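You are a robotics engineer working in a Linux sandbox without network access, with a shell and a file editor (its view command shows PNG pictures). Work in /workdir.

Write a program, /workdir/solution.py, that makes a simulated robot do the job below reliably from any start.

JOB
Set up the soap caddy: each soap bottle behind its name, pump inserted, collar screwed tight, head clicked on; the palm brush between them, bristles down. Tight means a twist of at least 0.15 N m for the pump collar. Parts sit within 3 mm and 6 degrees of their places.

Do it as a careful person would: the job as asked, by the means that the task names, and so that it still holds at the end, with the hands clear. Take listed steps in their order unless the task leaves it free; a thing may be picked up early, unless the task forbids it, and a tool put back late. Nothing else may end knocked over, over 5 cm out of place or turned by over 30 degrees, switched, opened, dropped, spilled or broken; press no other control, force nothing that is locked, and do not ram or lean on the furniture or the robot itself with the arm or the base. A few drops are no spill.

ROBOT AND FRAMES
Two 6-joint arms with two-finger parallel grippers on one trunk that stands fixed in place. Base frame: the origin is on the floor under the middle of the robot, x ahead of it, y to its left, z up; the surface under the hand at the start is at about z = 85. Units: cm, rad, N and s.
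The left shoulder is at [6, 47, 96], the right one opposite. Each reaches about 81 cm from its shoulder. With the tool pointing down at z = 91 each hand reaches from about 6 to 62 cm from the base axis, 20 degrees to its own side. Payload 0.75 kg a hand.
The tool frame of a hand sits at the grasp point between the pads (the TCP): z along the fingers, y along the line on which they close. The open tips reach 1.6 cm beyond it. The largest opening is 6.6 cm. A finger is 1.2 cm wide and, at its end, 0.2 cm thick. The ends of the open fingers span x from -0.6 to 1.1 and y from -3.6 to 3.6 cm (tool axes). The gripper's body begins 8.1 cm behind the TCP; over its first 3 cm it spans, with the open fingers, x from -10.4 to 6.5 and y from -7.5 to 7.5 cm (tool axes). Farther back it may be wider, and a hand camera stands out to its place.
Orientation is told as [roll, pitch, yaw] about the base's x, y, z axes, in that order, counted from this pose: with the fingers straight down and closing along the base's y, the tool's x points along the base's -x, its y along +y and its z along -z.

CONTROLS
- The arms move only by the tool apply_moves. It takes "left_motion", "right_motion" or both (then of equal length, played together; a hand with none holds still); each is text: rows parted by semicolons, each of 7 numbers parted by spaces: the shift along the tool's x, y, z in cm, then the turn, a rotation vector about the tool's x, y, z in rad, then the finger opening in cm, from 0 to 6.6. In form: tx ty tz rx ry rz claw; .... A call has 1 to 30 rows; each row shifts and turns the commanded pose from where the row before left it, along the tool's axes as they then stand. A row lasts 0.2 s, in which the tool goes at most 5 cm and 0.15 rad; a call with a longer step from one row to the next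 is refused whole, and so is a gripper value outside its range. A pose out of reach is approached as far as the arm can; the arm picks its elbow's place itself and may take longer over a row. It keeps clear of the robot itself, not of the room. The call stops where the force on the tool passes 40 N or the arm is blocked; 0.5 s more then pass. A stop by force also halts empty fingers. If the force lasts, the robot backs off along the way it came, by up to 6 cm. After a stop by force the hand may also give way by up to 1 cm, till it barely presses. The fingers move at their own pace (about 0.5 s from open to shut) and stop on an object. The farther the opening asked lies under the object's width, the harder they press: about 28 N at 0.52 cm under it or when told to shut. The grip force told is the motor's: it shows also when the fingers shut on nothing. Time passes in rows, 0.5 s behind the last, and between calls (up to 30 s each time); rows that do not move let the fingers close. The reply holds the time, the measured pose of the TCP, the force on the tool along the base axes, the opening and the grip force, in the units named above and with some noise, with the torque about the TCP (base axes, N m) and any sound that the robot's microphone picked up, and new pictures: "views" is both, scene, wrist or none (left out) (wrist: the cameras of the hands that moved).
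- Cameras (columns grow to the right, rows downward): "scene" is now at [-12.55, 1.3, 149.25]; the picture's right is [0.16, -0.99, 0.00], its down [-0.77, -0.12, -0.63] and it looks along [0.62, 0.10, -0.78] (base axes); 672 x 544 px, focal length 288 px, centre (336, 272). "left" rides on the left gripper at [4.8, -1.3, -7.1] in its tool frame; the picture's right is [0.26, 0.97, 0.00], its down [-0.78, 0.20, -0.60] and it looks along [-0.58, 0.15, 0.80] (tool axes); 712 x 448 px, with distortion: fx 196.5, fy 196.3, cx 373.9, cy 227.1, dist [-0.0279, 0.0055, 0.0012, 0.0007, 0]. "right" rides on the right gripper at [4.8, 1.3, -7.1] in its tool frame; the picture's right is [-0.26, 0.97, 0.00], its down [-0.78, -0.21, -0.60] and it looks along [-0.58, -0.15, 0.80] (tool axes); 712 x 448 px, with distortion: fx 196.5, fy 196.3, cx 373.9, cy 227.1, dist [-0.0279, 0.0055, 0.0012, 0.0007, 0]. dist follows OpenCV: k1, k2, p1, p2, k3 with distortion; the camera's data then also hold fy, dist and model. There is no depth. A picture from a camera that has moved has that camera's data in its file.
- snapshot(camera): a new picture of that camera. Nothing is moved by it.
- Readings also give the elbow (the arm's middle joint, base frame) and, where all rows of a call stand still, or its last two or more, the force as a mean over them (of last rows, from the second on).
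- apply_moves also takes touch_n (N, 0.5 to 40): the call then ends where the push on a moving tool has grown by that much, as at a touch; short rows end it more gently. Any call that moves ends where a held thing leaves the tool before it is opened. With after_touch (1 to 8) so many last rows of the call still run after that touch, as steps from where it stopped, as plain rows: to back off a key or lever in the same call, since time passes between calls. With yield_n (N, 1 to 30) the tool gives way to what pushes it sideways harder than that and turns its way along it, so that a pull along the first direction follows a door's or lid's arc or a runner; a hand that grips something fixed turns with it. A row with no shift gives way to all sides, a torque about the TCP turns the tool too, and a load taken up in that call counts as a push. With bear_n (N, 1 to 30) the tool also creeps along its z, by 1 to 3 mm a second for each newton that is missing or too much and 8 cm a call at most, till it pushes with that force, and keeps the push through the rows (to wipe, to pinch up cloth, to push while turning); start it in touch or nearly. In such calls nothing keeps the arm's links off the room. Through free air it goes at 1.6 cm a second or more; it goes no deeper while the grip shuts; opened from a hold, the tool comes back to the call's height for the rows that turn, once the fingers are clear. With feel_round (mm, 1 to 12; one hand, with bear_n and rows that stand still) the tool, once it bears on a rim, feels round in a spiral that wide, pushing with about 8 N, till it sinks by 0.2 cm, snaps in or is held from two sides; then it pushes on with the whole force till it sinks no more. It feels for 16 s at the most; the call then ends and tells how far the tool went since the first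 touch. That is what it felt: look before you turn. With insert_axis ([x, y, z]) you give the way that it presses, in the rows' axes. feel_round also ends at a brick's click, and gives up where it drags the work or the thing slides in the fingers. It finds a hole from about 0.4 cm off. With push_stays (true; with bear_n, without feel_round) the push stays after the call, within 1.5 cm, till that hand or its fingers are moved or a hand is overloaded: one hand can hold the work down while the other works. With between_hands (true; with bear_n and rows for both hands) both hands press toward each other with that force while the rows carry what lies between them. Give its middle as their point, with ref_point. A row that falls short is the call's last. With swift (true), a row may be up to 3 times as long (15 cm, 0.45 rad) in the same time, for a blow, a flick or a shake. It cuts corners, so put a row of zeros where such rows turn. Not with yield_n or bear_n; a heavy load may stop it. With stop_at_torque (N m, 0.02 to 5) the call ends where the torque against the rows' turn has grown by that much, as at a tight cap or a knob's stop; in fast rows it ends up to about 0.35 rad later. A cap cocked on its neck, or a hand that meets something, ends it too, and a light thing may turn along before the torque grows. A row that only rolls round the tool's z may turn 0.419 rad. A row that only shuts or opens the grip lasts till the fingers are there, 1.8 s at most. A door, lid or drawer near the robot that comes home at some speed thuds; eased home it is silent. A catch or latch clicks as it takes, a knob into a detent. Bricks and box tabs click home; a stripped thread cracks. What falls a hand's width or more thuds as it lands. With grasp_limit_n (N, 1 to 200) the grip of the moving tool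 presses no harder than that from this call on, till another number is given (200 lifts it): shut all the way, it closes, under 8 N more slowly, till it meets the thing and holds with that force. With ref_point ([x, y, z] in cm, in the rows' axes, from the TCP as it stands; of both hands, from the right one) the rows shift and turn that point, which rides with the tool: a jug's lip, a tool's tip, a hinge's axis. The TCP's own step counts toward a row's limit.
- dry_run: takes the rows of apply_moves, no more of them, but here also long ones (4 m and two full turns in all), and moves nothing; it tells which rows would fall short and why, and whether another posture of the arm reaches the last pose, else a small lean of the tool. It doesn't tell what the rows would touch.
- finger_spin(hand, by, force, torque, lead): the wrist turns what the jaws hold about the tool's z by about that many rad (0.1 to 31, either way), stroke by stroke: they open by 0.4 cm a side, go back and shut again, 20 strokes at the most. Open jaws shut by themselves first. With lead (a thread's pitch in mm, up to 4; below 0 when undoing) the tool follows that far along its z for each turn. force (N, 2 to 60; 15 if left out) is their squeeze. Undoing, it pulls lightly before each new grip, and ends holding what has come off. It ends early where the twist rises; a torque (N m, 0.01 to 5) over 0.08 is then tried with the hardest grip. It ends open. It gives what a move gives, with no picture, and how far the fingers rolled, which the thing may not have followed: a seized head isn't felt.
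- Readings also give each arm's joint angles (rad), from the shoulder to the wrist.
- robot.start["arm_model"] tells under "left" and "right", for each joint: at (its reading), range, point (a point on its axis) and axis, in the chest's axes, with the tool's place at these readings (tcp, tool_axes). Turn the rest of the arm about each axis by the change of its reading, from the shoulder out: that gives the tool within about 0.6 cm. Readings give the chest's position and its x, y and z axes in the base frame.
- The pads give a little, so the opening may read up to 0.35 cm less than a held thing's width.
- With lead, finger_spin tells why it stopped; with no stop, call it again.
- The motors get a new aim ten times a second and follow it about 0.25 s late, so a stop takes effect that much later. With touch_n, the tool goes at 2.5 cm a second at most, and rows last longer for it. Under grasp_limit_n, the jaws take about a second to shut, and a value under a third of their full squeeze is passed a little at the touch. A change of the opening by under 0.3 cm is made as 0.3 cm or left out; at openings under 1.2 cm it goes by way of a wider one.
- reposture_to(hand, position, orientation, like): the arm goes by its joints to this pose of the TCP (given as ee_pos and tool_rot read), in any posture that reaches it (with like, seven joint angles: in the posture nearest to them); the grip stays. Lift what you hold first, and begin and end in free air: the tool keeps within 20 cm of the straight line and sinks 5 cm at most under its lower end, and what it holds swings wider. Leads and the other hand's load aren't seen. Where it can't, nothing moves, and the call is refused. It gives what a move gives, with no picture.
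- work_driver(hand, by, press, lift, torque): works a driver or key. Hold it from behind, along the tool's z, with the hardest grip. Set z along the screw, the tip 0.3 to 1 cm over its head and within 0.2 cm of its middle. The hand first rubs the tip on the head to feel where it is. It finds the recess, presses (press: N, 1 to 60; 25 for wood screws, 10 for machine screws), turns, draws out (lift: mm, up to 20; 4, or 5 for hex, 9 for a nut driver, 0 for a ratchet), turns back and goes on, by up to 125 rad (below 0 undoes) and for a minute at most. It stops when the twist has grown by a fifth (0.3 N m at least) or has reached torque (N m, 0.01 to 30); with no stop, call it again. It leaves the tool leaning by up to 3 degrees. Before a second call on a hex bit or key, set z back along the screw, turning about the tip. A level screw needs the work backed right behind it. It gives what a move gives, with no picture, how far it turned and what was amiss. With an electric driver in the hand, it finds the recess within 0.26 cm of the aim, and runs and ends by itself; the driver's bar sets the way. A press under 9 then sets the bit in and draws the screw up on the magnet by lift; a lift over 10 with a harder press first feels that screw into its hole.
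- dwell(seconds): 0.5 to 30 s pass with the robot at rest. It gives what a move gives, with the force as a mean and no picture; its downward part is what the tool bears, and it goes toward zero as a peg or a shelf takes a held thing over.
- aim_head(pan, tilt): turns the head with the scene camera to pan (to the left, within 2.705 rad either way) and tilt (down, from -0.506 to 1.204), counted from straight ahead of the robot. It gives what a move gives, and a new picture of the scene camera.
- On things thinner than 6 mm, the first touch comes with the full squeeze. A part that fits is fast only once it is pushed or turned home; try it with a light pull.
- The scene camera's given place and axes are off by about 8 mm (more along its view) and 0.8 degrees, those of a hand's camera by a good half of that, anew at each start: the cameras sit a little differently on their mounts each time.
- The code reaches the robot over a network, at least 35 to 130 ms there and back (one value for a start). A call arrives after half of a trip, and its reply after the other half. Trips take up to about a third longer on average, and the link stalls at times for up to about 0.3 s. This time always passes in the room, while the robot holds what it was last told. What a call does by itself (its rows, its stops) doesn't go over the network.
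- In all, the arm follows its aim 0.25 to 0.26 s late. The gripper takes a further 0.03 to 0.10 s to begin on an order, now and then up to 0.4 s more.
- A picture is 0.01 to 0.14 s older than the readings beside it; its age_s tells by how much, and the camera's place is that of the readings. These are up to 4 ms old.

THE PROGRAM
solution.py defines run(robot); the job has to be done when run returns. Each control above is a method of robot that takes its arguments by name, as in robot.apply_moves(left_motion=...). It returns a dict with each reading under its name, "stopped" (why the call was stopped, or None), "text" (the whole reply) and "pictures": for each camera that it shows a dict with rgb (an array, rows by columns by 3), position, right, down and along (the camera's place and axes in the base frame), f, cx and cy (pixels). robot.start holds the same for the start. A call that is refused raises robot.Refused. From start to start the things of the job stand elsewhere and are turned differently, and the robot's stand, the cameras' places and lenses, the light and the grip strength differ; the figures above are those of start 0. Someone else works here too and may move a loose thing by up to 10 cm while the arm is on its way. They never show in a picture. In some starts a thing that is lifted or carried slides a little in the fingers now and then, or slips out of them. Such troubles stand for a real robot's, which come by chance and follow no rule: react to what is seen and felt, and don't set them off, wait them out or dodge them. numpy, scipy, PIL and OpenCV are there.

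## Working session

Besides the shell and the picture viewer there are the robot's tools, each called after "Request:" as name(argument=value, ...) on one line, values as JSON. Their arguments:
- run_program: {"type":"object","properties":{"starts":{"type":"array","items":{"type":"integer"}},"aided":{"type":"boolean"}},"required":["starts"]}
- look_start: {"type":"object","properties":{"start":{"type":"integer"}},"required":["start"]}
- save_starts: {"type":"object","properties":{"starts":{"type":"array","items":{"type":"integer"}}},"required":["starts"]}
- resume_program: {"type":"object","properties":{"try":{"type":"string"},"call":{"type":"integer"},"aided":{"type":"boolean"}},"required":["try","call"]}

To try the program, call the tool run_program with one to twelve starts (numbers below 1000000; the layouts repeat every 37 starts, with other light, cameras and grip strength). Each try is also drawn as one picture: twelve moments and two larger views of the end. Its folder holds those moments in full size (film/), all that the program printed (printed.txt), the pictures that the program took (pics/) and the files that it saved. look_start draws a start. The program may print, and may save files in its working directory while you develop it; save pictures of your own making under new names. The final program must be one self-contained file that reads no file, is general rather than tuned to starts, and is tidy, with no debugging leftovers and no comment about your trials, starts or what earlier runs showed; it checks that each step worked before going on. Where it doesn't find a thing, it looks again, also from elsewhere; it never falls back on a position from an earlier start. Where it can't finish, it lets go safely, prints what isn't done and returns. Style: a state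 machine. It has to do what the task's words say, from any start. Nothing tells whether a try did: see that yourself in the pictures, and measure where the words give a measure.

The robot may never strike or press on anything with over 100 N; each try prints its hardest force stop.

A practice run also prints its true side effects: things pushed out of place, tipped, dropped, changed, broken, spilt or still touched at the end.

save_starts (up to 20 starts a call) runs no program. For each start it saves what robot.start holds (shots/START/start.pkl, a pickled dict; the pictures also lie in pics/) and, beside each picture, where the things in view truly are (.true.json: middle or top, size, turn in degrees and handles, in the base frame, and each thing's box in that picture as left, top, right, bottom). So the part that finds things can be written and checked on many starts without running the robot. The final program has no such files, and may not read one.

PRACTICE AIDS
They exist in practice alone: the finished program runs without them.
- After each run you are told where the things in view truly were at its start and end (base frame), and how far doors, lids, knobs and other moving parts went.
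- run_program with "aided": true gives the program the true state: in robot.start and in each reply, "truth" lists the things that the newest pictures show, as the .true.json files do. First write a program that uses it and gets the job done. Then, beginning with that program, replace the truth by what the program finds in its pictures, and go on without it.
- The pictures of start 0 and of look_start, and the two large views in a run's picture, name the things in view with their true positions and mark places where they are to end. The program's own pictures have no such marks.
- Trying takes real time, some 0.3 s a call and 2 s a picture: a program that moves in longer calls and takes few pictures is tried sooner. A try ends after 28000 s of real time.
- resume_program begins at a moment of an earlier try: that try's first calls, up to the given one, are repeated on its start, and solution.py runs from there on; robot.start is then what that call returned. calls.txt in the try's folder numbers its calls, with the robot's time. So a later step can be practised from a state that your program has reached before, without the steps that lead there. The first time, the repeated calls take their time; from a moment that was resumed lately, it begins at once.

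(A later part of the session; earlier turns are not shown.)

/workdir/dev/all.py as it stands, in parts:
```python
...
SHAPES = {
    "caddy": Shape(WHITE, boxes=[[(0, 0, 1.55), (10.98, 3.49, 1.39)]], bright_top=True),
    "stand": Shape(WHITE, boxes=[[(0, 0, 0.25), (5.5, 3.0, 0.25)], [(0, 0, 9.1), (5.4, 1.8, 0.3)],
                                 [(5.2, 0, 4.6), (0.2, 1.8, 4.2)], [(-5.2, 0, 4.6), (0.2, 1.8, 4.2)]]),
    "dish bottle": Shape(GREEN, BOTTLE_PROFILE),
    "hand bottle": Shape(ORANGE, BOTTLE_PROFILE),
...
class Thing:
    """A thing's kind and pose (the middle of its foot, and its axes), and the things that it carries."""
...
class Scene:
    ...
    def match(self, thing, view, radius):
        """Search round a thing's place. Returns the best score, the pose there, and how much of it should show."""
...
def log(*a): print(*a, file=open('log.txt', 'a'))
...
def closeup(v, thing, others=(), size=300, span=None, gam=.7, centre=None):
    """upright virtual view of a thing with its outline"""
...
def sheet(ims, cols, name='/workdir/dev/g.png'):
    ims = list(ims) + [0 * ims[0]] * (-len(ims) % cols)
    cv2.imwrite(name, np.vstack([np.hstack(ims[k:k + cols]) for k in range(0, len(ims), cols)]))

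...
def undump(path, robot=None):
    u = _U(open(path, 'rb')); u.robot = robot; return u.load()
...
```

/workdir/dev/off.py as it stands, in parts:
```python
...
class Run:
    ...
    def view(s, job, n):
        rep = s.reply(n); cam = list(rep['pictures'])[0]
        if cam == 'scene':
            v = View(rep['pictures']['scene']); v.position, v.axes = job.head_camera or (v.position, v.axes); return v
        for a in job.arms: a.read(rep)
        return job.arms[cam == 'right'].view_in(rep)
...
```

```bash
cd /workdir && sed -n 421,900p src/g_job.py
```

```text
    def put_down(self):
        """Choose a free spot for the part in the hand."""
        arm, part = self.way.arm, self.part
        for spot in sorted(self.scene.free_spots(self.overview, 6.0), key=lambda spot: norm(spot - [40, 12 * arm.side, COUNTER]))[:20]:
            way = plan_approach(arm, Thing(part.kind, spot), self.hold, HANDLING[part.kind].opening, self.scene.things(), 2.0, False)
            if way.cost < 8 and part.kind != "insert":
                self.way, self.spot = way, spot
                return State.SEAT
        raise Setback(f"there is no place for the {part.kind}")

    def seat(self):
        arm, part, depth = self.way.arm, self.part, self.entry_depth()
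        slack = {"head": CLICK_TRAVEL + 0.4, "collar": 1.3}.get(part.kind, 0.8) if self.spot is None else 1.5
        nudges = [np.zeros(3)] * 2 + [0.12 * (1 + k // 4) * circle(0, 1, np.array([2.4 * k]))[0] for k in range(8)]
        point, axes = self.way.tool_on(self.goal())
        self.go(arm, arm.postures(point + (depth + 2.0) * UP, axes))
        for nudge in nudges:
            view = self.look(arm)
            if self.spot is None:
                self.scene.refine(self.base_of(self.step), view)
            point, axes = self.way._replace(hold=self.hold).tool_on(self.goal())
            point = point + nudge
            over = point + (min(depth, 2.8 if part.kind == "collar" else depth) + 0.6) * UP
            arm.follow(arm.line(point + (depth + 0.8) * UP, axes), rest=1)
            arm.follow(arm.line(over, axes), rest=1)
            arm.settle(over, axes, 0.07 if part.kind in ("collar", "head") else 0.13, 0.35, 6)
            arm.heard = ""
            if self.lower(arm, point, axes) < slack:
                part.fast = part.kind == "head" and self.spot is None and self.press(arm, (15, 20, 24))
                return State.LET_GO
            arm.relax()
            arm.follow(arm.line(point + (depth + 1.5) * UP, axes))
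        raise Setback(f"the {part.kind} does not go in")

    def let_go(self):
        arm, part = self.way.arm, self.part
        arm.relax()
        part.place(*self.hold.thing_at(*arm.pose()))
        arm.grip(HANDLING[part.kind].opening)
        self.scene.held = None
        upright = turn(np.arcsin(min(1.0, norm(cross(part.axes[:, 2], UP)))) * unit(cross(part.axes[:, 2], UP))) @ part.axes
        part.place(self.goal().foot, upright if len(part.shape.boxes) else np.eye(3))
        part.set_aside = self.spot is not None and part.kind != self.step.kind
        (self.base_of(self.step).carries if self.spot is None else self.scene.loose).append(part)
        share, rise = self.inspect(arm, part)
        if self.spot is None and (share < 0.2 or rise > 1.3):
            self.scene.remove(part)
            raise Setback(f"the {part.kind} does not sit in its place")
        return State.SURVEY

    def inspect(self, arm, part):
        """Draw the hand back from a part. Returns how well the part shows, and how far it stands above its place."""
        self.back_away(arm, self.way.away, 3.0)
        share, pose = fit(part, [arm.look()], self.scene.others(part), (0.2, 0.2, 0.4, 0.02, 0.02, 0.05))
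        self.back_away(arm, self.way.away, BACK_OFF - 3.0)
        return share, pose.foot[2] - part.foot[2]

    # States: making parts fast

    def brace(self):
        if np.isinf(self.twist.cost):
            raise Setback("the hands cannot both reach the bottle")
        bottle, way = self.scene.one(self.step.bottle), self.twist.brace
        arm, turner = way.arm, self.twist.turner
        collar = Thing("collar", self.seat_of(self.step) - THREAD_TRAVEL * UP)
        planned = bottle.middle()
        arm.opening, turner.arm.opening = OPEN, HANDLING["collar"].opening
        self.go(arm, arm.postures(*way.tool_on(Thing(bottle.kind, bottle.foot), 7.0)))
        if not self.scene.locate(bottle, [arm.look()]):
            raise Setback("the bottle is not where it was seen")
        if norm(bottle.middle() - planned) > 2.0:
            return State.SURVEY
        point, axes = way.tool_on(Thing(bottle.kind, bottle.foot))
        arm.follow(arm.line(point, axes), rest=1)
        arm.settle(point, axes, 0.15, 0.3, 3)
        arm.grip(0)
        if abs(arm.gap - BOTTLE_HANDLING.width) > 0.6:
            raise Setback("the fingers did not close on the bottle")
        arm.follow(arm.joints[None], rest=1, push=6.0)
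        self.go(turner.arm, turner.arm.postures(*turner.tool_on(collar, 6.0)))
        view = turner.arm.look()
        for thing in (bottle, bottle.part("insert")):
            self.scene.refine(thing, view)
        return State.SCREW

    def take_collar(self, way, collar):
        """Close the fingers on a collar, higher up if they catch the bottle, and lower if they miss."""
        for _ in range(3):
            way.arm.settle(*way.tool_on(collar), 0.2, 0.2, 3)
            way.arm.grip(0)
            excess = way.arm.gap - HANDLING["collar"].width
            if abs(excess) < 0.4:
                return
            way.arm.grip(HANDLING["collar"].opening)
            collar.place(collar.foot + 0.3 * np.sign(excess) * UP, collar.axes)
        raise Setback("the fingers did not close on the collar")

    def screw(self):
        (_, brace, turner, last_spin), handling = self.twist, HANDLING["collar"]
        arm, bottle, collar = turner.arm, self.scene.one(self.step.bottle), self.seated(self.step)
        home = Thing("collar", bottle.on_axis(SEAT_HEIGHT["insert"] + SEAT_HEIGHT["collar"] - THREAD_TRAVEL / 2))
        spins, pitch = np.linspace(turner.spin, last_spin, int((turner.spin - last_spin) / 0.07) + 2, retstep=True)
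        arm.follow(arm.line(*turner.tool_on(home)), rest=1)
        most = max(collar.turned, THREAD_TURN) + 1.5 * np.pi
        while not collar.fast and collar.turned < most:
            self.take_collar(turner, home)
            stroke, done = arm.solve(*turner.hold.spun(spins).tool_on(home), arm.joints), 1
            arm.anchor()
            while done < len(stroke) and not collar.fast:
                rows = stroke[done:done + max(3, int((collar.turned - 0.93 * THREAD_TURN) / pitch))]
                arm.follow(rows, rest=2, touching=True, push=4.0)
                done, collar.turned = done + len(rows), collar.turned - len(rows) * pitch
                collar.fast = (arm.torque[2] - brace.arm.torque[2]) / 2 > TWIST_WANTED
            arm.relax()
            arm.grip(handling.opening)
            if not collar.fast:
                arm.follow(stroke[-2::-1][len(stroke) % 2::2], rest=1)
        self.back_away(arm, -arm.pose()[1][:, 2])
        self.park(arm)
        brace.arm.relax()
        brace.arm.grip(OPEN)
        self.back_away(brace.arm, brace.away, 7.0)
        if not collar.fast:
            raise Setback("the collar does not get tight")
        collar.place(bottle.part("insert").on_axis(SEAT_HEIGHT["collar"] - THREAD_TRAVEL), np.eye(3))
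        return State.SURVEY

    def click(self):
        """Take hold of a head that sits on its stem without having clicked, and press it home."""
        head, handling = self.seated(self.step), HANDLING["head"]
        self.way = min((plan_approach(arm, head, handling.hold(lean), handling.opening, self.scene.things(head), 1.0, True)
                        for arm, lean in product(self.arms, LEANS[:5])), key=lambda way: way.cost)
        if np.isinf(self.way.cost):
            raise Setback("no hand can reach the head")
        if not self.grasp(head):
            return State.CHOOSE
        arm = self.way.arm
        arm.heard = ""
        head.fast = self.press(arm, (10, 18, 24, 30))
        arm.relax()
        arm.grip(handling.opening)
        head.place(self.seat_of(self.step), head.axes)
        share, rise = self.inspect(arm, head)
        head.fast = head.fast or (share > GOOD_SHARE and rise < CLICK_TRAVEL / 2)
        if not head.fast:
            raise Setback("the head does not click on")
        return State.SURVEY

    # States: ending

    def free_hand(self, arm):
        if arm.opening == 0 and not len(self.load_of(arm)):
            arm.relax()
            arm.grip(min(OPEN, arm.gap + 2.5))
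            self.back_away(arm, -arm.pose()[1][:, 2], 5.0)

    def recover(self):
        """Free the hands, but keep hold of a part that is being carried."""
        if self.scene.held and self.way.arm.gap < 0.5 * HANDLING[self.part.kind].width:
            self.scene.held = None
        for arm in self.arms:
            self.free_hand(arm)
        return State.SURVEY if self.steps else State.FIND_CADDY

    def finish(self):
        """Set down what is still held, clear the hands, and tell what is left undone."""
        with suppress(Setback, self.robot.Refused):
            if self.scene.held:
                self.put_down()
                self.seat()
                self.let_go()
        for arm in self.arms:
            with suppress(Setback, self.robot.Refused):
                self.free_hand(arm)
                self.park(arm)
        for step in self.steps or ["set up the caddy"]:
            if not self.steps or not self.is_done(step):
                print(f"Not done: {step}")
        return State.DONE


def run(robot):
    Job(robot).run()
```

```bash
cd /workdir && cat dev/build.sh dev/res.sh dev/ed.py dev/off.py dev/e11.py; ls dev; cat dev/harness.py 2>/dev/null
```

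```text
#!/bin/bash
# build.sh [python lines appended]   |  build.sh final
cd /workdir; cat src/*.py dev/devlib.py dev/harness.py > dev/all.py
if [ "$1" = final ]; then cat src/*.py > solution.py; else (cat dev/all.py; for a in "$@"; do echo "$a"; done) > solution.py; fi
python3 -m py_compile solution.py
#!/bin/bash
# res.sh run call STATE [python lines]
cd /workdir; d=$(ls -d runs/$1); f=$(ls $d/job_$2.$3.pkl) || exit 1; echo /workdir/$f > dev/resume.txt; shift 3
bash dev/build.sh "RESUMING = True" "$@"; echo $d
def sub(p, *pairs):
    p='/workdir/src/'+p; s=open(p).read()
    for a,b in pairs:
        assert s.count(a)==1,(p,a,s.count(a))
        s=s.replace(a,b)
    open(p,'w').write(s)
def cut(p,a,b,new=''):
    p='/workdir/src/'+p; s=open(p).read(); i=s.index(a); j=s.index(b,i) if b else len(s); open(p,'w').write(s[:i]+new+s[j:])
import sys, glob; sys.path.insert(0, '/workdir/dev')
from all import *
import all as A
class Run:
    def __init__(s, name, start='*'):
        s.dir = glob.glob(f'/workdir/runs/{int(name):03d}_start{start}')[0]; s.rec = load_rec(s.dir); s.first = 0
        js = sorted(glob.glob(s.dir + '/job_*.pkl'), key=os.path.getmtime); s.jobs = [(int(os.path.basename(j)[4:].split('.')[0]), j) for j in js]
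        s.by = {e[0]: e for e in s.rec}
    def job(s, n, state=''):
        return undump([j for k, j in s.jobs if k <= n and state in j][-1])[0]
    def reply(s, n): return rec_reply(s.by[n])
    def view(s, job, n):
        rep = s.reply(n); cam = list(rep['pictures'])[0]
        if cam == 'scene':
            v = View(rep['pictures']['scene']); v.position, v.axes = job.head_camera or (v.position, v.axes); return v
        for a in job.arms: a.read(rep)
        return job.arms[cam == 'right'].view_in(rep)
    def looks(s, a=0, b=10**9): return [e[0] for e in s.rec if e[3]['pictures'] and a <= e[0] <= b and e[0]]
def overlay(v, things, scale=1.0, gam=.7, mask=True):
    im = (255 * (v.rgb / 255.) ** gam).astype(np.uint8)[..., ::-1].copy()
    if mask: im[v.free < .5] = im[v.free < .5] * .6 + [50, 0, 0]
    im = cv2.resize(im, None, fx=scale, fy=scale, interpolation=cv2.INTER_CUBIC if scale > 1 else cv2.INTER_AREA)
    for t in things:
        p = t.outline(v, [o for o in things if o is not t])[0]
        if not len(p): continue
        p = p[v.sees(p)] if len(p) else p
        if not len(p): continue
        for a, b in (v.project(p) + .5) * scale - .5: cv2.circle(im, (int(a * 16), int(b * 16)), 12, (0, 0, 255), -1, cv2.LINE_AA, 4)
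    return im
def trace(r, j, name, a, b, ref=np.zeros(3)):
    arm = j.arms[name == 'right']
    for n in range(a, b + 1):
        if n not in r.by or name + '_ee_pos' not in r.by[n][3]: continue
        e = r.by[n]; arm.read(e[3]); p, ax = arm.pose()
        print(n, (p - ref).round(2), 'gap', arm.gap, 'F', arm.force.round(1), 'T', arm.torque, 'q', arm.joints.round(2), 'rows', len(e[2].get(name + '_motion', '').split(';')) * (name + '_motion' in e[2]), e[3].get('heard', ''), list(e[3]['pictures']))
def survey_drops(job):
    rng = np.random.default_rng(int(job.arms[0].joints[0] * 1e6) % 1000 + int(job.scene.one('caddy').foot[0] * 100))
    cad = job.scene.one('caddy')
    for kind in ['head', 'collar', 'head', 'collar', 'insert', 'insert', 'brush', 'dish bottle', 'hand bottle']:
      try:
        parts = [p for p in job.scene.all_of(kind) if not getattr(p, 'used', False)]
        if not parts: continue
        part = parts[0]; goal = Thing(kind, cad.at([0, 0, {'head': 15, 'collar': 12, 'insert': 4}.get(kind, .8)]))
        way = plan_transfer(job.arms, part, goal, job.scene.things(part), (job.rise_of(part), 3))
        if way.arm is None: continue
        job.way, job.part, job.spot = way, part, None
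        if not job.grasp(part): continue
        arm = way.arm; job.take_up(arm, part)
        w = plan_approach(arm, goal, job.hold, HANDLING[kind].opening, job.scene.things(), 3, False); p, ax = w.tool_on(goal)
        path = plan_route(arm, arm.postures(p + (HANDLING[kind].depth + 2) * UP, ax), job.scene.things(), job.load_of(arm))
        k = min(int(rng.integers(2, 8)), len(path)); arm.anchor(); rows = arm.rows([arm.joints] + list(path[:k + 2]))
        rows = rows[:k] + [r.rsplit(' ', 1)[0] + ' %.1f' % min(6.6, HANDLING[kind].width + 1.5) for r in rows[k:]]
        arm.opening = min(6.6, HANDLING[kind].width + 1.5); arm.send(rows); arm.forget_command(); job.scene.held = None
        at = job.hold.thing_at(*arm.pose(path[min(k, len(path) - 1)]))[0]
        job.park(arm); v = job.head_view(); ns = [R.n]
        marks = np.r_[at[:2], COUNTER] + circle(0, 11, np.arange(12.0))
        postures, shares = lookouts(arm, marks, job.scene.things(), COUNTER + 18)
        for q in postures[np.argsort(-shares)[:2]]: job.go(arm, q); arm.look(); ns.append(R.n)
        job.park(arm)
        ts = [t for n in R.hist[-7:] for t in n.get('truth') or [] if KINDS.get(t['name']) == kind]
        t = min(ts, key=lambda t: norm(np.array(t['centre'][:2]) - at[:2])) if ts else None
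        log('DROP', kind, ns, at.round(1), t and (t['centre'], t['yaw'], t.get('tilt')))
        dump((job, kind, at, ns), f'drop_{ns[0]}.pkl')
      except Setback as e:
        log('SETBACK', e); job.recover(); job.scene.held = None
        for a in job.arms: job.free_hand(a)
    return State.DONE
Job.choose = survey_drops
Rec.hist = []
_d = Rec.dump
def _dump(s, name, kw, rep): _d(s, name, kw, rep); s.hist.append({'truth': rep.get('truth') if rep.get('pictures') else None})
Rec.dump = _dump
VERBOSE = False
all.py
build.sh
cam.py
devlib.py
e1.py
e10.py
e11.py
e2.py
e3.py
e4.py
e5.py
e6.py
e7.py
e8.py
e9.py
ed.py
g.png
g2.png
grid.py
harness.py
kin.py
lay.py
lib0.py
m1.png
mont.py
off.py
oldall.py
reach.py
res.sh
resume.txt
t1.py
t10.py
t11.py
t12.py
t13.py
t14.py
t15.py
t16.py
t17.py
t18.py
t19.py
t2.py
t20.py
t21.py
t22.py
t23.py
t3.py
t4.py
t5.py
t6.py
t7.py
t8.py
t9.py
tab.py
u1.py
u10.py
u11.py
u12.py
u13.py
u14.py
u15.py
u16.py
u2.py
u3.py
u4.py
u5.py
u6.py
u7.py
u8.py
u9.py
vis.py


# ---- development harness
import io, os, traceback, zlib
class _P(pickle.Pickler):
    def persistent_id(s, o):
        if isinstance(o, Rec): return ('robot',)
        if isinstance(o, Shape): return ('shape', next(k for k, v in SHAPES.items() if v is o))
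        if isinstance(o, type) and globals().get(o.__name__) is o and o.__module__ == View.__module__: return ('class', o.__name__)
class _U(pickle.Unpickler):
    def persistent_load(s, k):
        return s.robot if k[0] == 'robot' else SHAPES[k[1]] if k[0] == 'shape' else globals()[k[1]]
def _vget(s):
    d = {k: v for k, v in s.__dict__.items() if k not in ('colour', 'channels', 'rgb', 'free')}
    d['_png'] = cv2.imencode('.jpg', s.rgb, [1, 97])[1]; d['_free'] = cv2.imencode('.png', np.uint8(s.free))[1]; return d
def _vset(s, d):
    s.rgb = cv2.imdecode(d.pop('_png'), 1); s.free = np.float32(cv2.imdecode(d.pop('_free'), 0)); s.__dict__.update(d)
    s.colour = cv2.GaussianBlur(s.rgb.astype(np.float32), (0, 0), 0.7); s.channels = {}
View.__getstate__, View.__setstate__ = _vget, _vset
Arm.__getstate__ = lambda s: {k: v for k, v in s.__dict__.items() if k != 'reply'}
def dump(o, path):
    with open(path, 'wb') as f: _P(f).dump(o)
def undump(path, robot=None):
    u = _U(open(path, 'rb')); u.robot = robot; return u.load()
def true_foot(t):
    k = KINDS[t['name']]; c = np.array(t['centre'], float)
    if k == 'head': a = np.radians(t['yaw'] - 90); c = c - 1.2 * np.array([np.cos(a), np.sin(a), 0])
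    return np.r_[c[:2], t['foot_top_z'][0]]
def versus(rep, th):
    ts = [t for t in rep.get('truth') or [] if KINDS.get(t['name']) == th.kind]
    if not ts: return ''
    t = min(ts, key=lambda t: norm(true_foot(t) - th.foot)); e = np.r_[(th.middle() - true_foot(t))[:2], th.foot[2] - true_foot(t)[2]] * 10
    if norm(e) > 130: return f'{th.kind}:?'
    yaw = ''
    if th.kind in ('caddy', 'stand', 'head'):
        p = 360 if th.kind == 'head' else 180
        yaw = ' y%.0f' % ((np.degrees(np.arctan2(th.axes[1, 0], th.axes[0, 0])) - t['yaw'] + (90 if th.kind == 'head' else 0) + p / 2) % p - p / 2)
    return f"{th.kind}:{e[0]:.1f},{e[1]:.1f},{e[2]:.1f}{yaw}" + (f" t{t.get('tilt')}" if (t.get('tilt') or 0) > 1.5 else '')
def spy(owner, name, after):
    old = getattr(owner, name) if isinstance(owner, type) else owner[name]
    def new(*a, **k):
        r = old(*a, **k); after(r, *a, **k); return r
    setattr(owner, name, new) if isinstance(owner, type) else owner.__setitem__(name, new)
R = None
def say(*a): log(f'  [{R.n if R else 0}]', *a)
def install(robot):
    global R
    R = robot
    spy(Scene, 'locate', lambda r, s, th, views: say('locate', r, len(views), *[versus(R.seen, t) for t in s.lineage(th)]))
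    spy(Scene, 'refine', lambda r, s, th, v: say('refine', versus(R.seen, th)))
    spy(Scene, 'take_stock', lambda r, s, v: say('stock', *[versus(R.seen, t) for t in s.things()]))
    spy(Job, 'check_hold', lambda r, j, a, v: say('hold', a.gap, round(j.hold_share, 2), versus(R.seen, j.scene.held), 'tilt %.1f' % np.degrees(j.scene.held.tilt())))
    spy(Job, 'lower', lambda r, j, a, p, ax: say('lower', round(r, 2), 'xy', (a.pose()[0] - p)[:2], 'F', a.force))
    spy(Job, 'press', lambda r, j, a, p: say('press', r, 'F', a.force))
    spy(Arm, 'follow', lambda r, a, path, rest=0, touching=False, push=0: push and say('follow', a.name, a.pose()[0].round(2), 'yaw %.0f' % np.degrees(np.arctan2(*a.pose()[1][1::-1, 1])), a.gap, 'F', a.force, 'T', a.torque, a.partner.torque, a.heard))
    spy(Job, 'inspect', lambda r, j, a, p: say('inspect', np.round(r, 2), versus(R.seen, p)))
    spy(Arm, 'grip', lambda r, a, o: say('grip', a.name, o, a.gap))
    spy(globals(), 'name_evidence', lambda r, *a: say('names', round(r, 3)))
    if VERBOSE: spy(globals(), 'fit', lambda r, th, views, *a, **k: say('   fit', round(r[0], 2), len(views), versus(R.seen, r[1])))
VERBOSE = True
def run(robot):
    robot = Rec(robot); install(robot)
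    resume = open('/workdir/dev/resume.txt').read().split() if RESUMING else None
    if resume:
        job, first = undump(resume[0], robot); robot.n = int(os.path.basename(resume[0]).split('_')[1].split('.')[0])
        for a in job.arms: a.read(robot.start)
        first = State[resume[1] if len(resume) > 1 else first]
    else:
        job, first = Job(robot), None
    t0 = time.process_time()
    for st in State:
        name = st.name.lower()
        if hasattr(Job, name):
            def wrapped(self, old=getattr(Job, name), st=st):
                log(f'[{robot.n}] {st.name} {self.step or ""} t={robot.last.get("clock")} cpu={time.process_time() - t0:.0f}')
                if st.name not in ('PLAN',): dump((self, st.name), f'job_{robot.n}.{st.name}.pkl')
                if STOP(self, st): return State.DONE
                try: return old(self)
                except (Setback, robot.Refused) as e:
                    log('  SETBACK', e, [f'{f.name}:{f.lineno}' for f in traceback.extract_tb(e.__traceback__)][1:]); raise
            setattr(Job, name, wrapped)
    try: job.run(first) if first else job.run()
    except Exception: log(traceback.format_exc()); print(traceback.format_exc()[-700:])
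    log(f'end [{robot.n}] t={robot.last.get("clock")} cpu={time.process_time() - t0:.0f}')
RESUMING = False
STOP = lambda job, st: False
```

```bash
cd /workdir && for s in 1 2 4 9 11 16; do echo == $s; grep -h DROP runs/026_start$s/log.txt; done; ls runs/026_start1 | head -40; du -sh runs; df -h . | tail -1
```

```text
== 1
DROP head [58, 60, 62] [38.5  4.8 95.6] ([36.7, 2.6, 85.9], 168.0, 90)
DROP collar [80, 82, 84] [ 42.5   8.4 101.5] ([34.9, 12.5, 85.9], 97.0, 0)
DROP head [100, 102, 104] [35.1  7.4 91.1] ([32.2, 7.2, 86.1], -96.0, 0)
DROP collar [120, 122, 124] [ 42.6   7.9 101.1] ([43.6, 8.1, 87.5], -117.0, 90)
DROP insert [140, 142, 144] [ 44.9 -18.4 100.6] ([45.1, -20.0, 91.9], -64.0, 0)
DROP insert [159, 161, 163] [44.6 -9.2 97.8] ([49.4, -3.9, 86.0], 20.0, 84)
DROP brush [178, 180, 182] [38.2  1.4 91.9] ([31.3, -5.9, 87.2], -46.0, 92)
DROP dish bottle [197, 199, 201] [41.6 13.5 90.9] ([40.5, 17.3, 93.8], -71.0, 0)
DROP hand bottle [217, 219, 221] [44.1 13.9 91.5] ([46.1, 11.6, 93.8], 108.0, 0)
== 2
DROP head [62, 64, 66] [32.6 -8.1 89.1] ([31.1, -13.9, 86.1], -78.0, 0)
DROP collar [81, 83, 85] [38.5 10.8 89.5] ([37.5, 16.0, 86.7], -115.0, 90)
DROP head [100, 102, 104] [41.2 -6.1 97.3] ([35.6, -9.3, 86.1], -52.0, 180)
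DROP insert [127, 129, 131] [ 35.7 -27.1 102.5] ([33.5, -29.5, 91.9], -111.0, 0)
DROP insert [146, 148, 150] [ 44.3  -7.5 100.7] ([39.2, -9.5, 86.0], 171.0, 84)
DROP brush [168, 170, 172] [46.8 -6.6 90.6] ([48.1, -10.2, 91.7], 32.0, 0)
DROP dish bottle [187, 189, 191] [50.5 14.7 95.4] ([45.3, 12.9, 87.6], -41.0, 90)
DROP hand bottle [206, 208, 210] [45.7  8.4 92.8] ([49.2, 32.2, 87.6], -134.0, 90)
== 4
DROP head [60, 62, 64] [43.6 -4.4 96.5] ([33.9, -14.2, 86.1], 110.0, 0)
DROP collar [80, 82, 84] [ 45.6  -1.8 101.3] ([51.7, -5.3, 85.9], -2.0, 180)
DROP head [100, 102, 104] [39.1 -9.5 93.2] ([36.8, -10.9, 86.1], 114.0, 0)
DROP collar [119, 121, 123] [38.8 -0.3 94.3] ([36.7, 1.8, 85.9], -76.0, 0)
DROP insert [138, 140, 142] [ 48.9 -17.7 102.8] ([45.5, -24.3, 91.9], -102.0, 0)
DROP brush [170, 172, 174] [ 40.5 -31.2  99.2] ([31.4, -24.4, 87.1], 8.0, 100)
DROP dish bottle [189, 191, 193] [39.1  9.9 92.5] ([22.1, -2.7, 7.1], 37.0, 90)
DROP hand bottle [208, 210, 212] [47.4  7.  92.6] ([60.2, 8.6, 87.6], 25.0, 90)
== 9
DROP head [58, 60, 62] [ 49.6  -3.8 103.3] ([47.8, -4.6, 87.5], -48.0, 17)
DROP collar [78, 80, 82] [ 49.6  -3.8 103.2] ([40.8, 1.3, 85.9], -101.0, 0)
DROP head [97, 99, 101] [ 42.5 -13.7  89.5] ([38.2, -12.2, 86.1], -165.0, 0)
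DROP collar [116, 118, 120] [ 49.6  -3.8 103.2] ([49.8, -3.1, 87.5], -52.0, 90)
DROP insert [135, 137, 139] [51.  -6.7 99.9] ([43.1, -3.1, 87.4], -99.0, 109)
DROP insert [154, 156, 158] [51.5 -8.8 98.8] ([57.2, -9.3, 87.3], -79.0, 103)
DROP brush [173, 175, 177] [ 43.5 -20.1  93.1] ([48.9, -23.4, 87.2], 93.0, 90)
DROP dish bottle [193, 195, 197] [52.  21.4 90.1] ([59.2, 25.4, 88.0], -101.0, 85)
DROP hand bottle [212, 214, 216] [48.1  6.6 93.1] ([55.9, 16.8, 87.6], -133.0, 90)
== 11
DROP head [58, 60, 62] [42.7 -2.9 99.7] ([40.8, -3.9, 89.1], -44.0, 0)
DROP collar [78, 80, 82] [40.3  2.9 96.5] ([38.3, 5.5, 85.9], -120.0, 0)
DROP head [97, 99, 101] [39.7 -2.5 94.3] ([40.8, -3.9, 89.1], -44.0, 0)
DROP collar [116, 118, 120] [37.1 13.4 88.7] ([34.9, 16.2, 86.7], 23.0, 90)
DROP insert [147, 149, 151] [ 47.4 -14.6  98.4] ([57.5, -9.5, 86.4], 180.0, 85)
DROP dish bottle [184, 186, 188] [40.7 31.3 98.2] ([43.7, 25.2, 87.6], 21.0, 90)
DROP hand bottle [203, 205, 207] [44.4 -1.8 90. ] ([56.0, -4.5, 88.0], 138.0, 90)
== 16
DROP head [59, 61, 63] [41.1  4.1 91.3] ([34.2, 3.3, 85.9], -15.0, 90)
DROP head [80, 82, 84] [45.9 -0.1 94.8] ([37.9, -3.6, 86.1], 17.0, 180)
DROP collar [100, 102, 104] [46.6  4.1 97.7] ([37.4, 7.6, 86.7], 80.0, 90)
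DROP insert [119, 121, 123] [ 54.5  -8.5 101.1] ([56.9, -16.3, 91.9], -115.0, 0)
DROP insert [138, 140, 142] [50.4  4.4 99.5] ([55.2, 0.4, 87.7], -50.0, 107)
DROP brush [157, 159, 161] [ 43.9 -13.1  91.7] ([36.0, -12.5, 87.2], 95.0, 92)
DROP dish bottle [176, 178, 180] [45.4 30.5 98.9] ([52.2, 40.4, 87.6], 140.0, 90)
DROP hand bottle [197, 199, 201] [50.5 19.  92.8] ([65.2, 19.8, 87.6], 38.0, 90)
calls.txt
drop_100.pkl
drop_120.pkl
drop_140.pkl
drop_159.pkl
drop_178.pkl
drop_197.pkl
drop_217.pkl
drop_58.pkl
drop_80.pkl
film
film.png
job_0.FIND_CADDY.pkl
job_3.CALIBRATE.pkl
job_43.READ_NAMES.pkl
job_43.SURVEY.pkl
job_44.CHOOSE.pkl
log.txt
pics
printed.txt
rec.pkl
solution.py
3.7G	runs
/dev/vda        252G  5.2G   76G   7% /
```

```bash
cd /workdir && for d in runs/024_start*; do echo == $d; grep -h -B3 "SETBACK" $d/log.txt | cut -c1-220 | grep -v "fit" | head -30; tail -1 $d/log.txt; done
```

```text
== runs/024_start0
  [53] grip left 0 5.05
[55] CARRY seat the dish bottle t=135.0 cpu=15
  SETBACK the left hand fell short ['carry:1677', 'watch:1441', 'go:1372', 'travel:383', 'new:1985', 'follow:380', 'send:347', 'call:326', 'note:322']
--
  [92] locate True 2 caddy:-2.3,5.9,-0.3 y-0 dish bottle:-4.1,7.9,-0.1
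[92] SEAT seat the insert of the dish bottle t=195.8 cpu=23
  SETBACK the right hand fell short ['seat:1698', 'go:1372', 'travel:383', 'new:1985', 'follow:380', 'send:347', 'call:326', 'note:322']
--
  [408] follow right [ 52.42 -10.98  98.22] yaw 168 3.33 F [4.11 1.4  2.13] T [ 0.01 -0.16  0.09] [ 0.    0.02 -0.03] 
  [410] grip right 5.0 5.03
  [412] grip right 0 4.28
  SETBACK the fingers did not close on the collar ['screw:1778']
--
  [414] grip left 6.6 6.6
  [417] grip right 6.6 6.6
[418] SURVEY tighten the collar of the hand bottle t=734.3 cpu=38
  SETBACK the left hand fell short ['survey:1514', 'park:1378', 'go:1372', 'travel:383', 'new:1985', 'follow:380', 'send:347', 'call:326', 'note:322']
end [419] t=737.4 cpu=38
== runs/024_start10
  [148] stock caddy:-3.6,2.8,-0.2 y1 dish bottle:-4.1,4.4,0.9 insert:-4.2,3.6,-0.2 collar:-5.2,3.6,-0.2 stand:-3.5,1.9,0.1 y0 insert:-2.9,2.9,0.1 hand bottle:-5.0,4.0,0.0 brush:1.0,1.0,0.0 collar:-2.0,2.0,0.0 head:-0.2,4
[148] CHOOSE seat the collar of the dish bottle t=None cpu=22
[148] BRACE tighten the collar of the dish bottle t=None cpu=23
  SETBACK the right hand fell short ['brace:1750', 'go:1372', 'travel:383', 'new:1985', 'follow:380', 'send:347', 'call:326', 'note:322']
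--
  [439] follow right [47.45 -5.5  98.23] yaw 155 3.3 F [4.01 2.52 3.01] T [0.04 0.14 0.07] [ 0.12 -0.11 -0.03] 
  [441] grip right 5.0 5.0
  [443] grip right 0 4.37
  SETBACK the fingers did not close on the collar ['screw:1778']
--
  [445] grip left 6.6 6.59
  [448] grip right 6.6 6.55
[449] SURVEY tighten the collar of the hand bottle t=745.1 cpu=33
  SETBACK the left hand fell short ['survey:1514', 'park:1378', 'go:1372', 'travel:383', 'new:1985', 'follow:380', 'send:347', 'call:326', 'note:322']
--
  [592] grip right 0 3.15
[594] CARRY seat the brush t=971.5 cpu=42
  SETBACK stopped in row 6 (right hand): the held thing left the tool; the commanded pose is now the measured one ['carry:1677', 'watch:1441', 'go:1372', 'travel:383', 'new:1985', 'follow:380', 'send:347', 'call:326', 'n
end [595] t=973.5 cpu=43
== runs/024_start12
  [54] grip left 0 4.99
[56] CARRY seat the dish bottle t=129.3 cpu=15
  SETBACK stopped in row 5 (left hand): the held thing left the tool; the commanded pose is now the measured one ['carry:1677', 'watch:1441', 'go:1372', 'travel:383', 'new:1985', 'follow:380', 'send:347', 'call:326', 'no
--
  [66] locate False 2 dish bottle:?
  SETBACK the dish bottle is not where it was seen ['pick:1617', 'grasp:1631', 'lose_sight_of:1655']
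--
  [77] locate False 2 dish bottle:-32.0,16.0,1.0 t90
  SETBACK the dish bottle is not where it was seen ['pick:1617', 'grasp:1631', 'lose_sight_of:1655']
--
[79] CHOOSE seat the dish bottle t=None cpu=33
[79] PLAN seat the dish bottle t=None cpu=33
[79] SEEK seat the dish bottle t=None cpu=33
  SETBACK no dish bottle is in sight ['seek:1611']
end [102] t=249.8 cpu=39
== runs/024_start13
end [79] t=164.7 cpu=21
== runs/024_start14
  [345] inspect [0.32 0.16] hand bottle:1.7,7.8,-1.3
[345] SURVEY seat the hand bottle t=572.7 cpu=26
  SETBACK the left hand fell short ['survey:1514', 'park:1378', 'go:1372', 'travel:383', 'new:1985', 'follow:380', 'send:347', 'call:326', 'note:322']
--
  [355] locate True 3 stand:1.5,2.9,1.1 y0 insert:3.0,3.4,0.5
  [357] grip right 0 0.95
  SETBACK stopped in row 6 (right hand): the held thing left the tool; the commanded pose is now the measured one ['pick:1619', 'take_up:1667', 'new:1985', 'follow:380', 'send:347', 'call:326', 'note:322']
--
  [366] locate False 1 insert:?
  SETBACK the insert is not where it was seen ['pick:1617', 'grasp:1631', 'lose_sight_of:1655']
--
[368] CHOOSE seat the insert of the hand bottle t=None cpu=41
[368] PLAN seat the insert of the hand bottle t=None cpu=41
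[368] SEEK seat the insert of the hand bottle t=None cpu=41
  SETBACK no insert is in sight ['seek:1611']
end [391] t=697.6 cpu=59
== runs/024_start2
  [513] locate False 2 caddy:3.8,-2.6,0.3 y0 hand bottle:9.0,-5.0,0.3 insert:9.9,-7.2,-1.0
  SETBACK the seat of the head is not where it was seen ['carry:1678']
end [566] t=None cpu=40
== runs/024_start4
  [331] locate True 1 caddy:4.3,-0.1,-0.8 y-0 hand bottle:4.0,0.7,1.4
  [336] grip left 0 4.95
  SETBACK the right hand fell short ['brace:1761', 'go:1372', 'travel:383', 'new:1985', 'follow:380', 'send:347', 'call:326', 'note:322']
[337] RECOVER tighten the collar of the hand bottle t=594.2 cpu=28
  [339] grip left 6.6 6.6
[340] SURVEY tighten the collar of the hand bottle t=598.1 cpu=28
  SETBACK the left hand fell short ['survey:1514', 'park:1378', 'go:1372', 'travel:383', 'new:1985', 'follow:380', 'send:347', 'call:326', 'note:322']
--
  [430] grip right 5.0 4.98
  [434] grip left 6.6 6.6
[435] SURVEY tighten the collar of the hand bottle t=792.0 cpu=31
  SETBACK the left hand fell short ['survey:1514', 'park:1378', 'go:1372', 'travel:383', 'new:1985', 'follow:380', 'send:347', 'call:326', 'note:322']
end [533] t=None cpu=37
== runs/024_start5
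end [86] t=182.0 cpu=23
== runs/024_start6
  [645] refine insert:7.9,-2.9,-0.5
  [654] lower 1.31 xy [ 0.057 -0.217] F [ 4.  -3.2  5.7]
  SETBACK the head does not go in ['seat:1715']
end [794] t=None cpu=54
== runs/024_start7
  [239] grip left 5.0 5.05
  [243] grip right 6.6 6.58
[244] SURVEY tighten the collar of the hand bottle t=465.6 cpu=24
  SETBACK the right hand fell short ['survey:1514', 'park:1378', 'go:1372', 'travel:383', 'new:1985', 'follow:380', 'send:347', 'call:326', 'note:322']
--
  [440] grip right 5.0 5.02
  [444] grip left 6.6 6.58
[445] SURVEY tighten the collar of the dish bottle t=800.3 cpu=33
  SETBACK the left hand fell short ['survey:1514', 'park:1378', 'go:1372', 'travel:383', 'new:1985', 'follow:380', 'send:347', 'call:326', 'note:322']
--
  [466] locate False 2 caddy:4.5,3.7,-0.2 y1 hand bottle:7.9,5.8,1.0 insert:8.8,5.9,-0.0
  SETBACK the seat of the head is not where it was seen ['carry:1678']
--
  [549] locate False 2 head:?
  SETBACK the head is not where it was seen ['pick:1617', 'grasp:1631', 'lose_sight_of:1655']
end [549] t=934.4 cpu=41
== runs/024_start8
  [155] stock caddy:-0.3,3.2,0.8 y0 dish bottle:-0.2,3.9,0.8 insert:-0.9,4.1,0.0 collar:0.1,4.1,0.0 stand:3.4,3.4,1.3 y-1 insert:3.3,3.8,1.3 hand bottle:2.5,5.3,0.0 brush:0.7,4.5,0.0 collar:-0.7,0.2,0.0 head:2.3,0.7,0.0 
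[155] CHOOSE seat the collar of the dish bottle t=None cpu=19
[155] BRACE tighten the collar of the dish bottle t=None cpu=20
  SETBACK the right hand fell short ['brace:1750', 'go:1372', 'travel:383', 'new:1985', 'follow:380', 'send:347', 'call:326', 'note:322']
--
  [158] stock caddy:-0.3,3.2,0.8 y0 dish bottle:-0.2,3.9,0.8 insert:-0.9,4.1,0.0 collar:0.1,4.1,0.0 stand:3.4,3.4,1.3 y-1 insert:3.3,3.8,1.3 hand bottle:2.5,5.3,0.0 brush:0.7,4.5,0.0 collar:-0.7,0.2,0.0 head:2.3,0.7,0.0 
[158] CHOOSE tighten the collar of the dish bottle t=None cpu=21
[158] BRACE tighten the collar of the dish bottle t=None cpu=21
  SETBACK the right hand fell short ['brace:1750', 'go:1372', 'travel:383', 'new:1985', 'follow:380', 'send:347', 'call:326', 'note:322']
--
  [182] follow left [46.94 17.48 97.99] yaw -46 3.34 F [-4.39  1.79  4.96] T [-0.18 -0.08  0.09] [ 0.13  0.08 -0.02] 
  [184] grip left 5.0 5.04
  [186] grip left 0 4.24
  SETBACK the fingers did not close on the collar ['screw:1778']
--
  [196] stock caddy:-0.5,2.2,-0.9 y1 dish bottle:0.7,2.3,-0.1 insert:1.0,1.3,-0.8 collar:1.1,2.3,1.2 stand:3.4,3.4,1.3 y-1 insert:3.3,3.8,1.3 hand bottle:2.5,5.3,0.0 brush:0.7,4.5,0.0 collar:-0.7,0.2,0.0 head:2.3,0.7,0.0
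[196] CHOOSE tighten the collar of the dish bottle t=None cpu=23
[196] BRACE tighten the collar of the dish bottle t=None cpu=24
  SETBACK the right hand fell short ['brace:1750', 'go:1372', 'travel:383', 'new:1985', 'follow:380', 'send:347', 'call:326', 'note:322']
end [197] t=363.6 cpu=24
== runs/024_start9
  [237] grip left 0 4.94
[239] CARRY seat the hand bottle t=438.9 cpu=26
  SETBACK the left hand fell short ['carry:1677', 'watch:1441', 'go:1372', 'travel:383', 'new:1985', 'follow:380', 'send:347', 'call:326', 'note:322']
--
  [479] grip left 0 2.29
[481] CARRY seat the head of the dish bottle t=819.9 cpu=35
  SETBACK stopped in row 7 (left hand): the held thing left the tool; the commanded pose is now the measured one ['carry:1677', 'watch:1441', 'go:1372', 'travel:383', 'new:1985', 'follow:380', 'send:347', 'call:326', 'no
end [596] t=None cpu=44
```

```bash
cd /workdir && cat dev/devlib.py dev/u12.py dev/u15.py dev/t22.py; grep -l "left the tool" runs/*/calls.txt runs/*/log.txt | head -30
```

```text
import pickle, time
np.set_printoptions(precision=3, suppress=True, linewidth=170)
def log(*a): print(*a, file=open('log.txt', 'a'))
class Rec:
    def __init__(s, robot):
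        s._r = robot; s.start = robot.start; s.Refused = robot.Refused; s.n = 0; s.last = s.seen = robot.start; s.f = open('rec.pkl', 'wb'); s.dump('start', {}, robot.start)
    def dump(s, name, kw, rep):
        r = dict(rep); r['pictures'] = {c: {k: v for k, v in p.items() if k != 'rgb'} for c, p in (rep.get('pictures') or {}).items()}
        pickle.dump((s.n, name, kw, r), s.f); s.f.flush()
    def __getattr__(s, name):
        def call(**kw):
            rep = getattr(s._r, name)(**kw); s.n += 1; s.dump(name, kw, rep); s.last = rep
            if rep.get('pictures'): s.seen = rep
            return rep
        return call
def things(rep, name):
    return sorted([t for t in rep['truth'] if name in t['name']], key=lambda t: -t['centre'][1])
def save_state(arms, extra=None, name='state.pkl'):
    pickle.dump(([{k: v for k, v in a.__dict__.items() if k not in ('robot', 'reply')} for a in arms], extra), open(name, 'wb'))
def load_state(robot, path):
    st, extra = pickle.load(open(path, 'rb')); arms = []
    for d in st:
        a = Arm.__new__(Arm); a.__dict__.update(d); a.robot = robot; arms.append(a)
        if robot: a.read(robot.start)
    return arms, extra
def load_rec(run):
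    import glob, os
    out = []; f = open(run + '/rec.pkl', 'rb')
    try:
        while True: out.append(pickle.load(f))
    except EOFError: pass
    files = {c: sorted(glob.glob(f'{run}/pics/*_{c}.png'), key=lambda p: int(os.path.basename(p).split('_')[0])) for c in ('left', 'right', 'scene')}
    used = dict.fromkeys(files, 0)
    for n, name, kw, rep in out:
        for c, p in rep['pictures'].items():
            p['file'] = files[c][used[c]] if used[c] < len(files[c]) else None; used[c] += 1
    return out
def rec_reply(entry):
    n, name, kw, rep = entry; rep = dict(rep)
    rep['pictures'] = {c: dict(p, rgb=cv2.imread(p['file'])[..., ::-1].copy()) for c, p in rep['pictures'].items()}
    return rep
def tr(t): return {k: v for k, v in t.items() if k not in ('box', 'name')}
def state(a, tag=''):
    p, ax = a.pose()
    log(f'[{a.robot.n}] {tag:10s}', a.name[0], p.round(2), 'gap', a.gap, 'gf', a.reply[a.name + '_finger_force'], 'F', a.force, 'T', a.reply[a.name + '_ft_torque'], (a.reply['stopped'] or '')[:70], a.reply.get('sound', '') or '')
def truth(robot, *names):
    rep = robot.snapshot(camera='scene')
    for n in names:
        for t in things(rep, n): log('   ', t['name'], t['centre'], 'yaw', t.get('yaw'), 'tilt', t.get('tilt'), t['foot_top_z'], {k: v for k, v in t.items() if k not in ('name', 'centre', 'yaw', 'tilt', 'foot_top_z', 'size', 'box')} or '')
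    return rep
def hole(caddy, k): return np.r_[caddy[:2] + 7.5 * k * np.array([np.cos(caddy[2]), np.sin(caddy[2])]), 85.4]
def brief(robot, near, *names):
    rep = robot.snapshot(camera='scene'); out = ''
    for n in names:
        ts = things(rep, n)
        if not ts: out += f' | {n} unseen'; continue
        t = min(ts, key=lambda t: norm(np.array(t['centre'][:2]) - near[:2])); out += f" | {n} {t['centre']} y{t.get('yaw'):.0f} t{t.get('tilt')} {t['foot_top_z']}"
    log('     ', out); return rep
KINDS = {'soap caddy': 'caddy', 'pump stand': 'stand', 'dish soap bottle': 'dish bottle', 'hand soap bottle': 'hand bottle', 'pump insert': 'insert', 'pump collar': 'collar', 'pump head': 'head', 'palm brush': 'brush'}
def true_things(ts):
    out = []
    for t in ts:
        if t['name'] in KINDS:
            k = KINDS[t['name']]; yaw = np.radians(t['yaw'] - (90 if k == 'head' else 0)); ax = about_z(yaw)
            out.append(Thing(k, np.r_[t['centre'][:2], t['foot_top_z'][0]] - (1.2 * ax[:, 0] if k == 'head' else 0), ax))
    return out
def closeup(v, thing, others=(), size=300, span=None, gam=.7, centre=None):
    """upright virtual view of a thing with its outline"""
    c = thing.on_axis(thing.shape.height / 2) if centre is None else centre; span = span or max(thing.shape.height / 2, thing.shape.radius) * 1.25
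    z = unit(c - v.position); x = unit(cross(z, UP)); y = cross(z, x); U, V = np.meshgrid(np.linspace(-span, span, size), np.linspace(-span, span, size))
    px = v.project(c + U[..., None] * x + V[..., None] * y).astype(np.float32)
    im = (255 * (cv2.remap(v.rgb, px[..., 0], px[..., 1], cv2.INTER_CUBIC) / 255.) ** gam).astype(np.uint8)[..., ::-1].copy()
    p = thing.outline(v, others)[0]; p = p[v.sees(p)]; d = p - v.position; d = d * (norm(c - v.position) / (d @ z))[:, None]
    for a, b in zip(d @ x, d @ y): cv2.circle(im, (int(((a + span) / 2 / span * (size - 1)) * 16), int(((b + span) / 2 / span * (size - 1)) * 16)), 12, (0, 0, 255), -1, cv2.LINE_AA, 4)
    return im
def sheet(ims, cols, name='/workdir/dev/g.png'):
    ims = list(ims) + [0 * ims[0]] * (-len(ims) % cols)
    cv2.imwrite(name, np.vstack([np.hstack(ims[k:k + cols]) for k in range(0, len(ims), cols)]))

class Still:
    def __init__(s, start): s.start = start
def old_arms(run='/workdir/runs/009_start1'):
    st, caddy = pickle.load(open(run + '/state.pkl', 'rb')); start = rec_reply(load_rec(run)[0]); arms = []
    for d in st:
        a = Arm(Still(start), d['name']); a.errors = d['errors']; a.given_mount = d['given_mount']; arms.append(a)
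    return arms, caddy
from off import *
for d in sorted(glob.glob('/workdir/runs/%03d_start*'%int(sys.argv[1]))):
    rec=load_rec(d)
    for k,(n,name,kw,rep) in enumerate(rec):
        if n and 'out of reach' in rep['text']:
            h='left' if 'left_motion' in kw else 'right'
            prev=[e for e in rec[:k] if h+'_joint angles' in e[3]][-1][3]
            print(d[-7:],n,h,len(kw[h+'_motion'].split(';')),np.round(prev[h+'_joint angles'],2),np.round(rep[h+'_joint angles'],2),[l[:170] for l in rep['text'].split('\n') if 'out of reach' in l])
from off import *
import re
n=0
for d in sorted(glob.glob('/workdir/runs/02[1246]_start*')):
    L=open(d+'/log.txt').read().split('\n'); prev=None
    for l in L:
        if ' grip ' in l: prev=None
        m=re.search(r'\[(\d+)\] hold (\S+) (\S+) ([a-z ]+):(\S+),(\S+),(\S+)( y\S+)?( t\S+)? tilt (\S+)',l)
        if m:
            cur=(float(m[2]),float(m[3])); t=float(m[9][2:]) if m[9] else 0
            if prev is None: n+=1
            if (prev and (prev[1]!=cur[1] or abs(prev[0]-cur[0])>.04)) or abs(t-float(m[10]))>3.5 or (abs(float(m[7]))>4 and t<8): print(d[-11:],l)
            prev=cur
print(n)
from all import *
from lay import layout
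from multiprocessing import Pool
import sys
def world(k):
    W=true_things(layout(k)); ins=[t for t in W if t.kind=='insert']
    if not any(t.kind=='stand' for t in W):
        d=unit(ins[0].foot-ins[1].foot); W.append(Thing('stand',np.r_[(ins[0].foot+ins[1].foot)[:2]/2,85],about_z(np.arctan2(d[1],d[0]))))
    return W
def one(k):
    st=pickle.load(open(f'../shots/{k}/start.pkl','rb')); arms=[Arm(Still(st),n) for n in('left','right')]; arms[0].partner,arms[1].partner=arms[1],arms[0]
    for a in arms:
        p=np.array([32,42*a.side,116.]); a.joints=a.postures(p,leaning(a.heading_to(p),.3))
    W=world(k); cad=[t for t in W if t.kind=='caddy'][0]; loose=[t for t in W if t.kind not in('caddy','stand')]; out=f'{k:2d} '; t0=time.time()
    def tr(kind,foot):
        nonlocal out
        res=[]
        for p in [t for t in loose if t.kind==kind]:
            g=Thing(kind,foot); d=HANDLING[kind].depth+1.2
            res.append((plan_transfer(arms,p,g,[t for t in W if t is not p],(9.7 if kind=='insert' else 3,d)),p))
        a,p=min(res,key=lambda r:r[0].cost); loose.remove(p); p.place(foot,about_z(np.random.default_rng(k).uniform(0,6.3)) if kind=='head' else np.eye(3))
        out+=f"{kind[0]}{a.arm.name[0].upper()}{np.arccos(-a.hold.axes[2,2]):.1f}/{a.cost:.0f} " if a.arm else f'{kind[0]}--XX-- '
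        return p
    holes=sorted([('dish bottle',cad.at([-7.5,0,.8])),('hand bottle',cad.at([7.5,0,.8]))],key=lambda h:-h[1][1])
    for kind,h in holes:
        b=tr(kind,h); i=tr('insert',h+3.1*UP); c=tr('collar',h+10.5*UP); b.carries=[i]; i.carries=[c]
        tw=plan_twist(arms,b,c,W); out+=f"T{tw.turner.arm.name[0].upper()}{np.arccos(-tw.turner.hold.axes[2,2]):.1f}:{np.degrees(tw.turner.spin-tw.last_spin):.0f}/{tw.cost:.0f} | " if tw.brace else 'T--XX-- | '
    for kind,h in holes: tr('head',h+13.9*UP)
    tr('brush',cad.at([0,0,.8]))
    return out+'%.0fs'%(time.time()-t0)
if __name__=='__main__':
    print('\n'.join(Pool(2).map(one,[int(a) for a in sys.argv[1:]] or range(37))))
runs/024_start10/log.txt
runs/024_start12/log.txt
runs/024_start14/log.txt
runs/024_start9/log.txt
runs/026_start11/log.txt
```

```bash
cd /workdir && bash dev/build.sh && cat > dev/drops.py <<'E'
from off import *
import re, ast
def drops(kinds=None):
    for s in (1,2,4,9,11,16):
        r=Run(26,s)
        for l in open(r.dir+'/log.txt'):
            m=re.match(r'DROP ([a-z ]+) (\[.*?\]) (\[.*?\]) (.*)',l)
            if m and (not kinds or any(k in m[1] for k in kinds)):
                ns=ast.literal_eval(m[2]); tr=ast.literal_eval(m[4])
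                job,kind,at,ns=undump(f'{r.dir}/drop_{ns[0]}.pkl')
                yield r,s,job,kind,at,ns,tr
if __name__=='__main__':
    ims=[]
    for r,s,job,kind,at,ns,tr in drops(sys.argv[1:]):
        for n in ns[1:2]+ns[2:3]:
            v=r.view(job,n); t=Thing(kind,np.array(tr[0])+[0,0,50])
            im=closeup(v,t,size=160,span=max(3.5,SHAPES[kind].height*.7),centre=np.array(tr[0],float))
            cv2.putText(im,f'{s}:{n} t{tr[2]}',(2,12),0,.45,(0,255,255),1); ims.append(im)
    sheet(ims,8)
E
cd dev && python3 drops.py collar head
```

```text
(no output)
```

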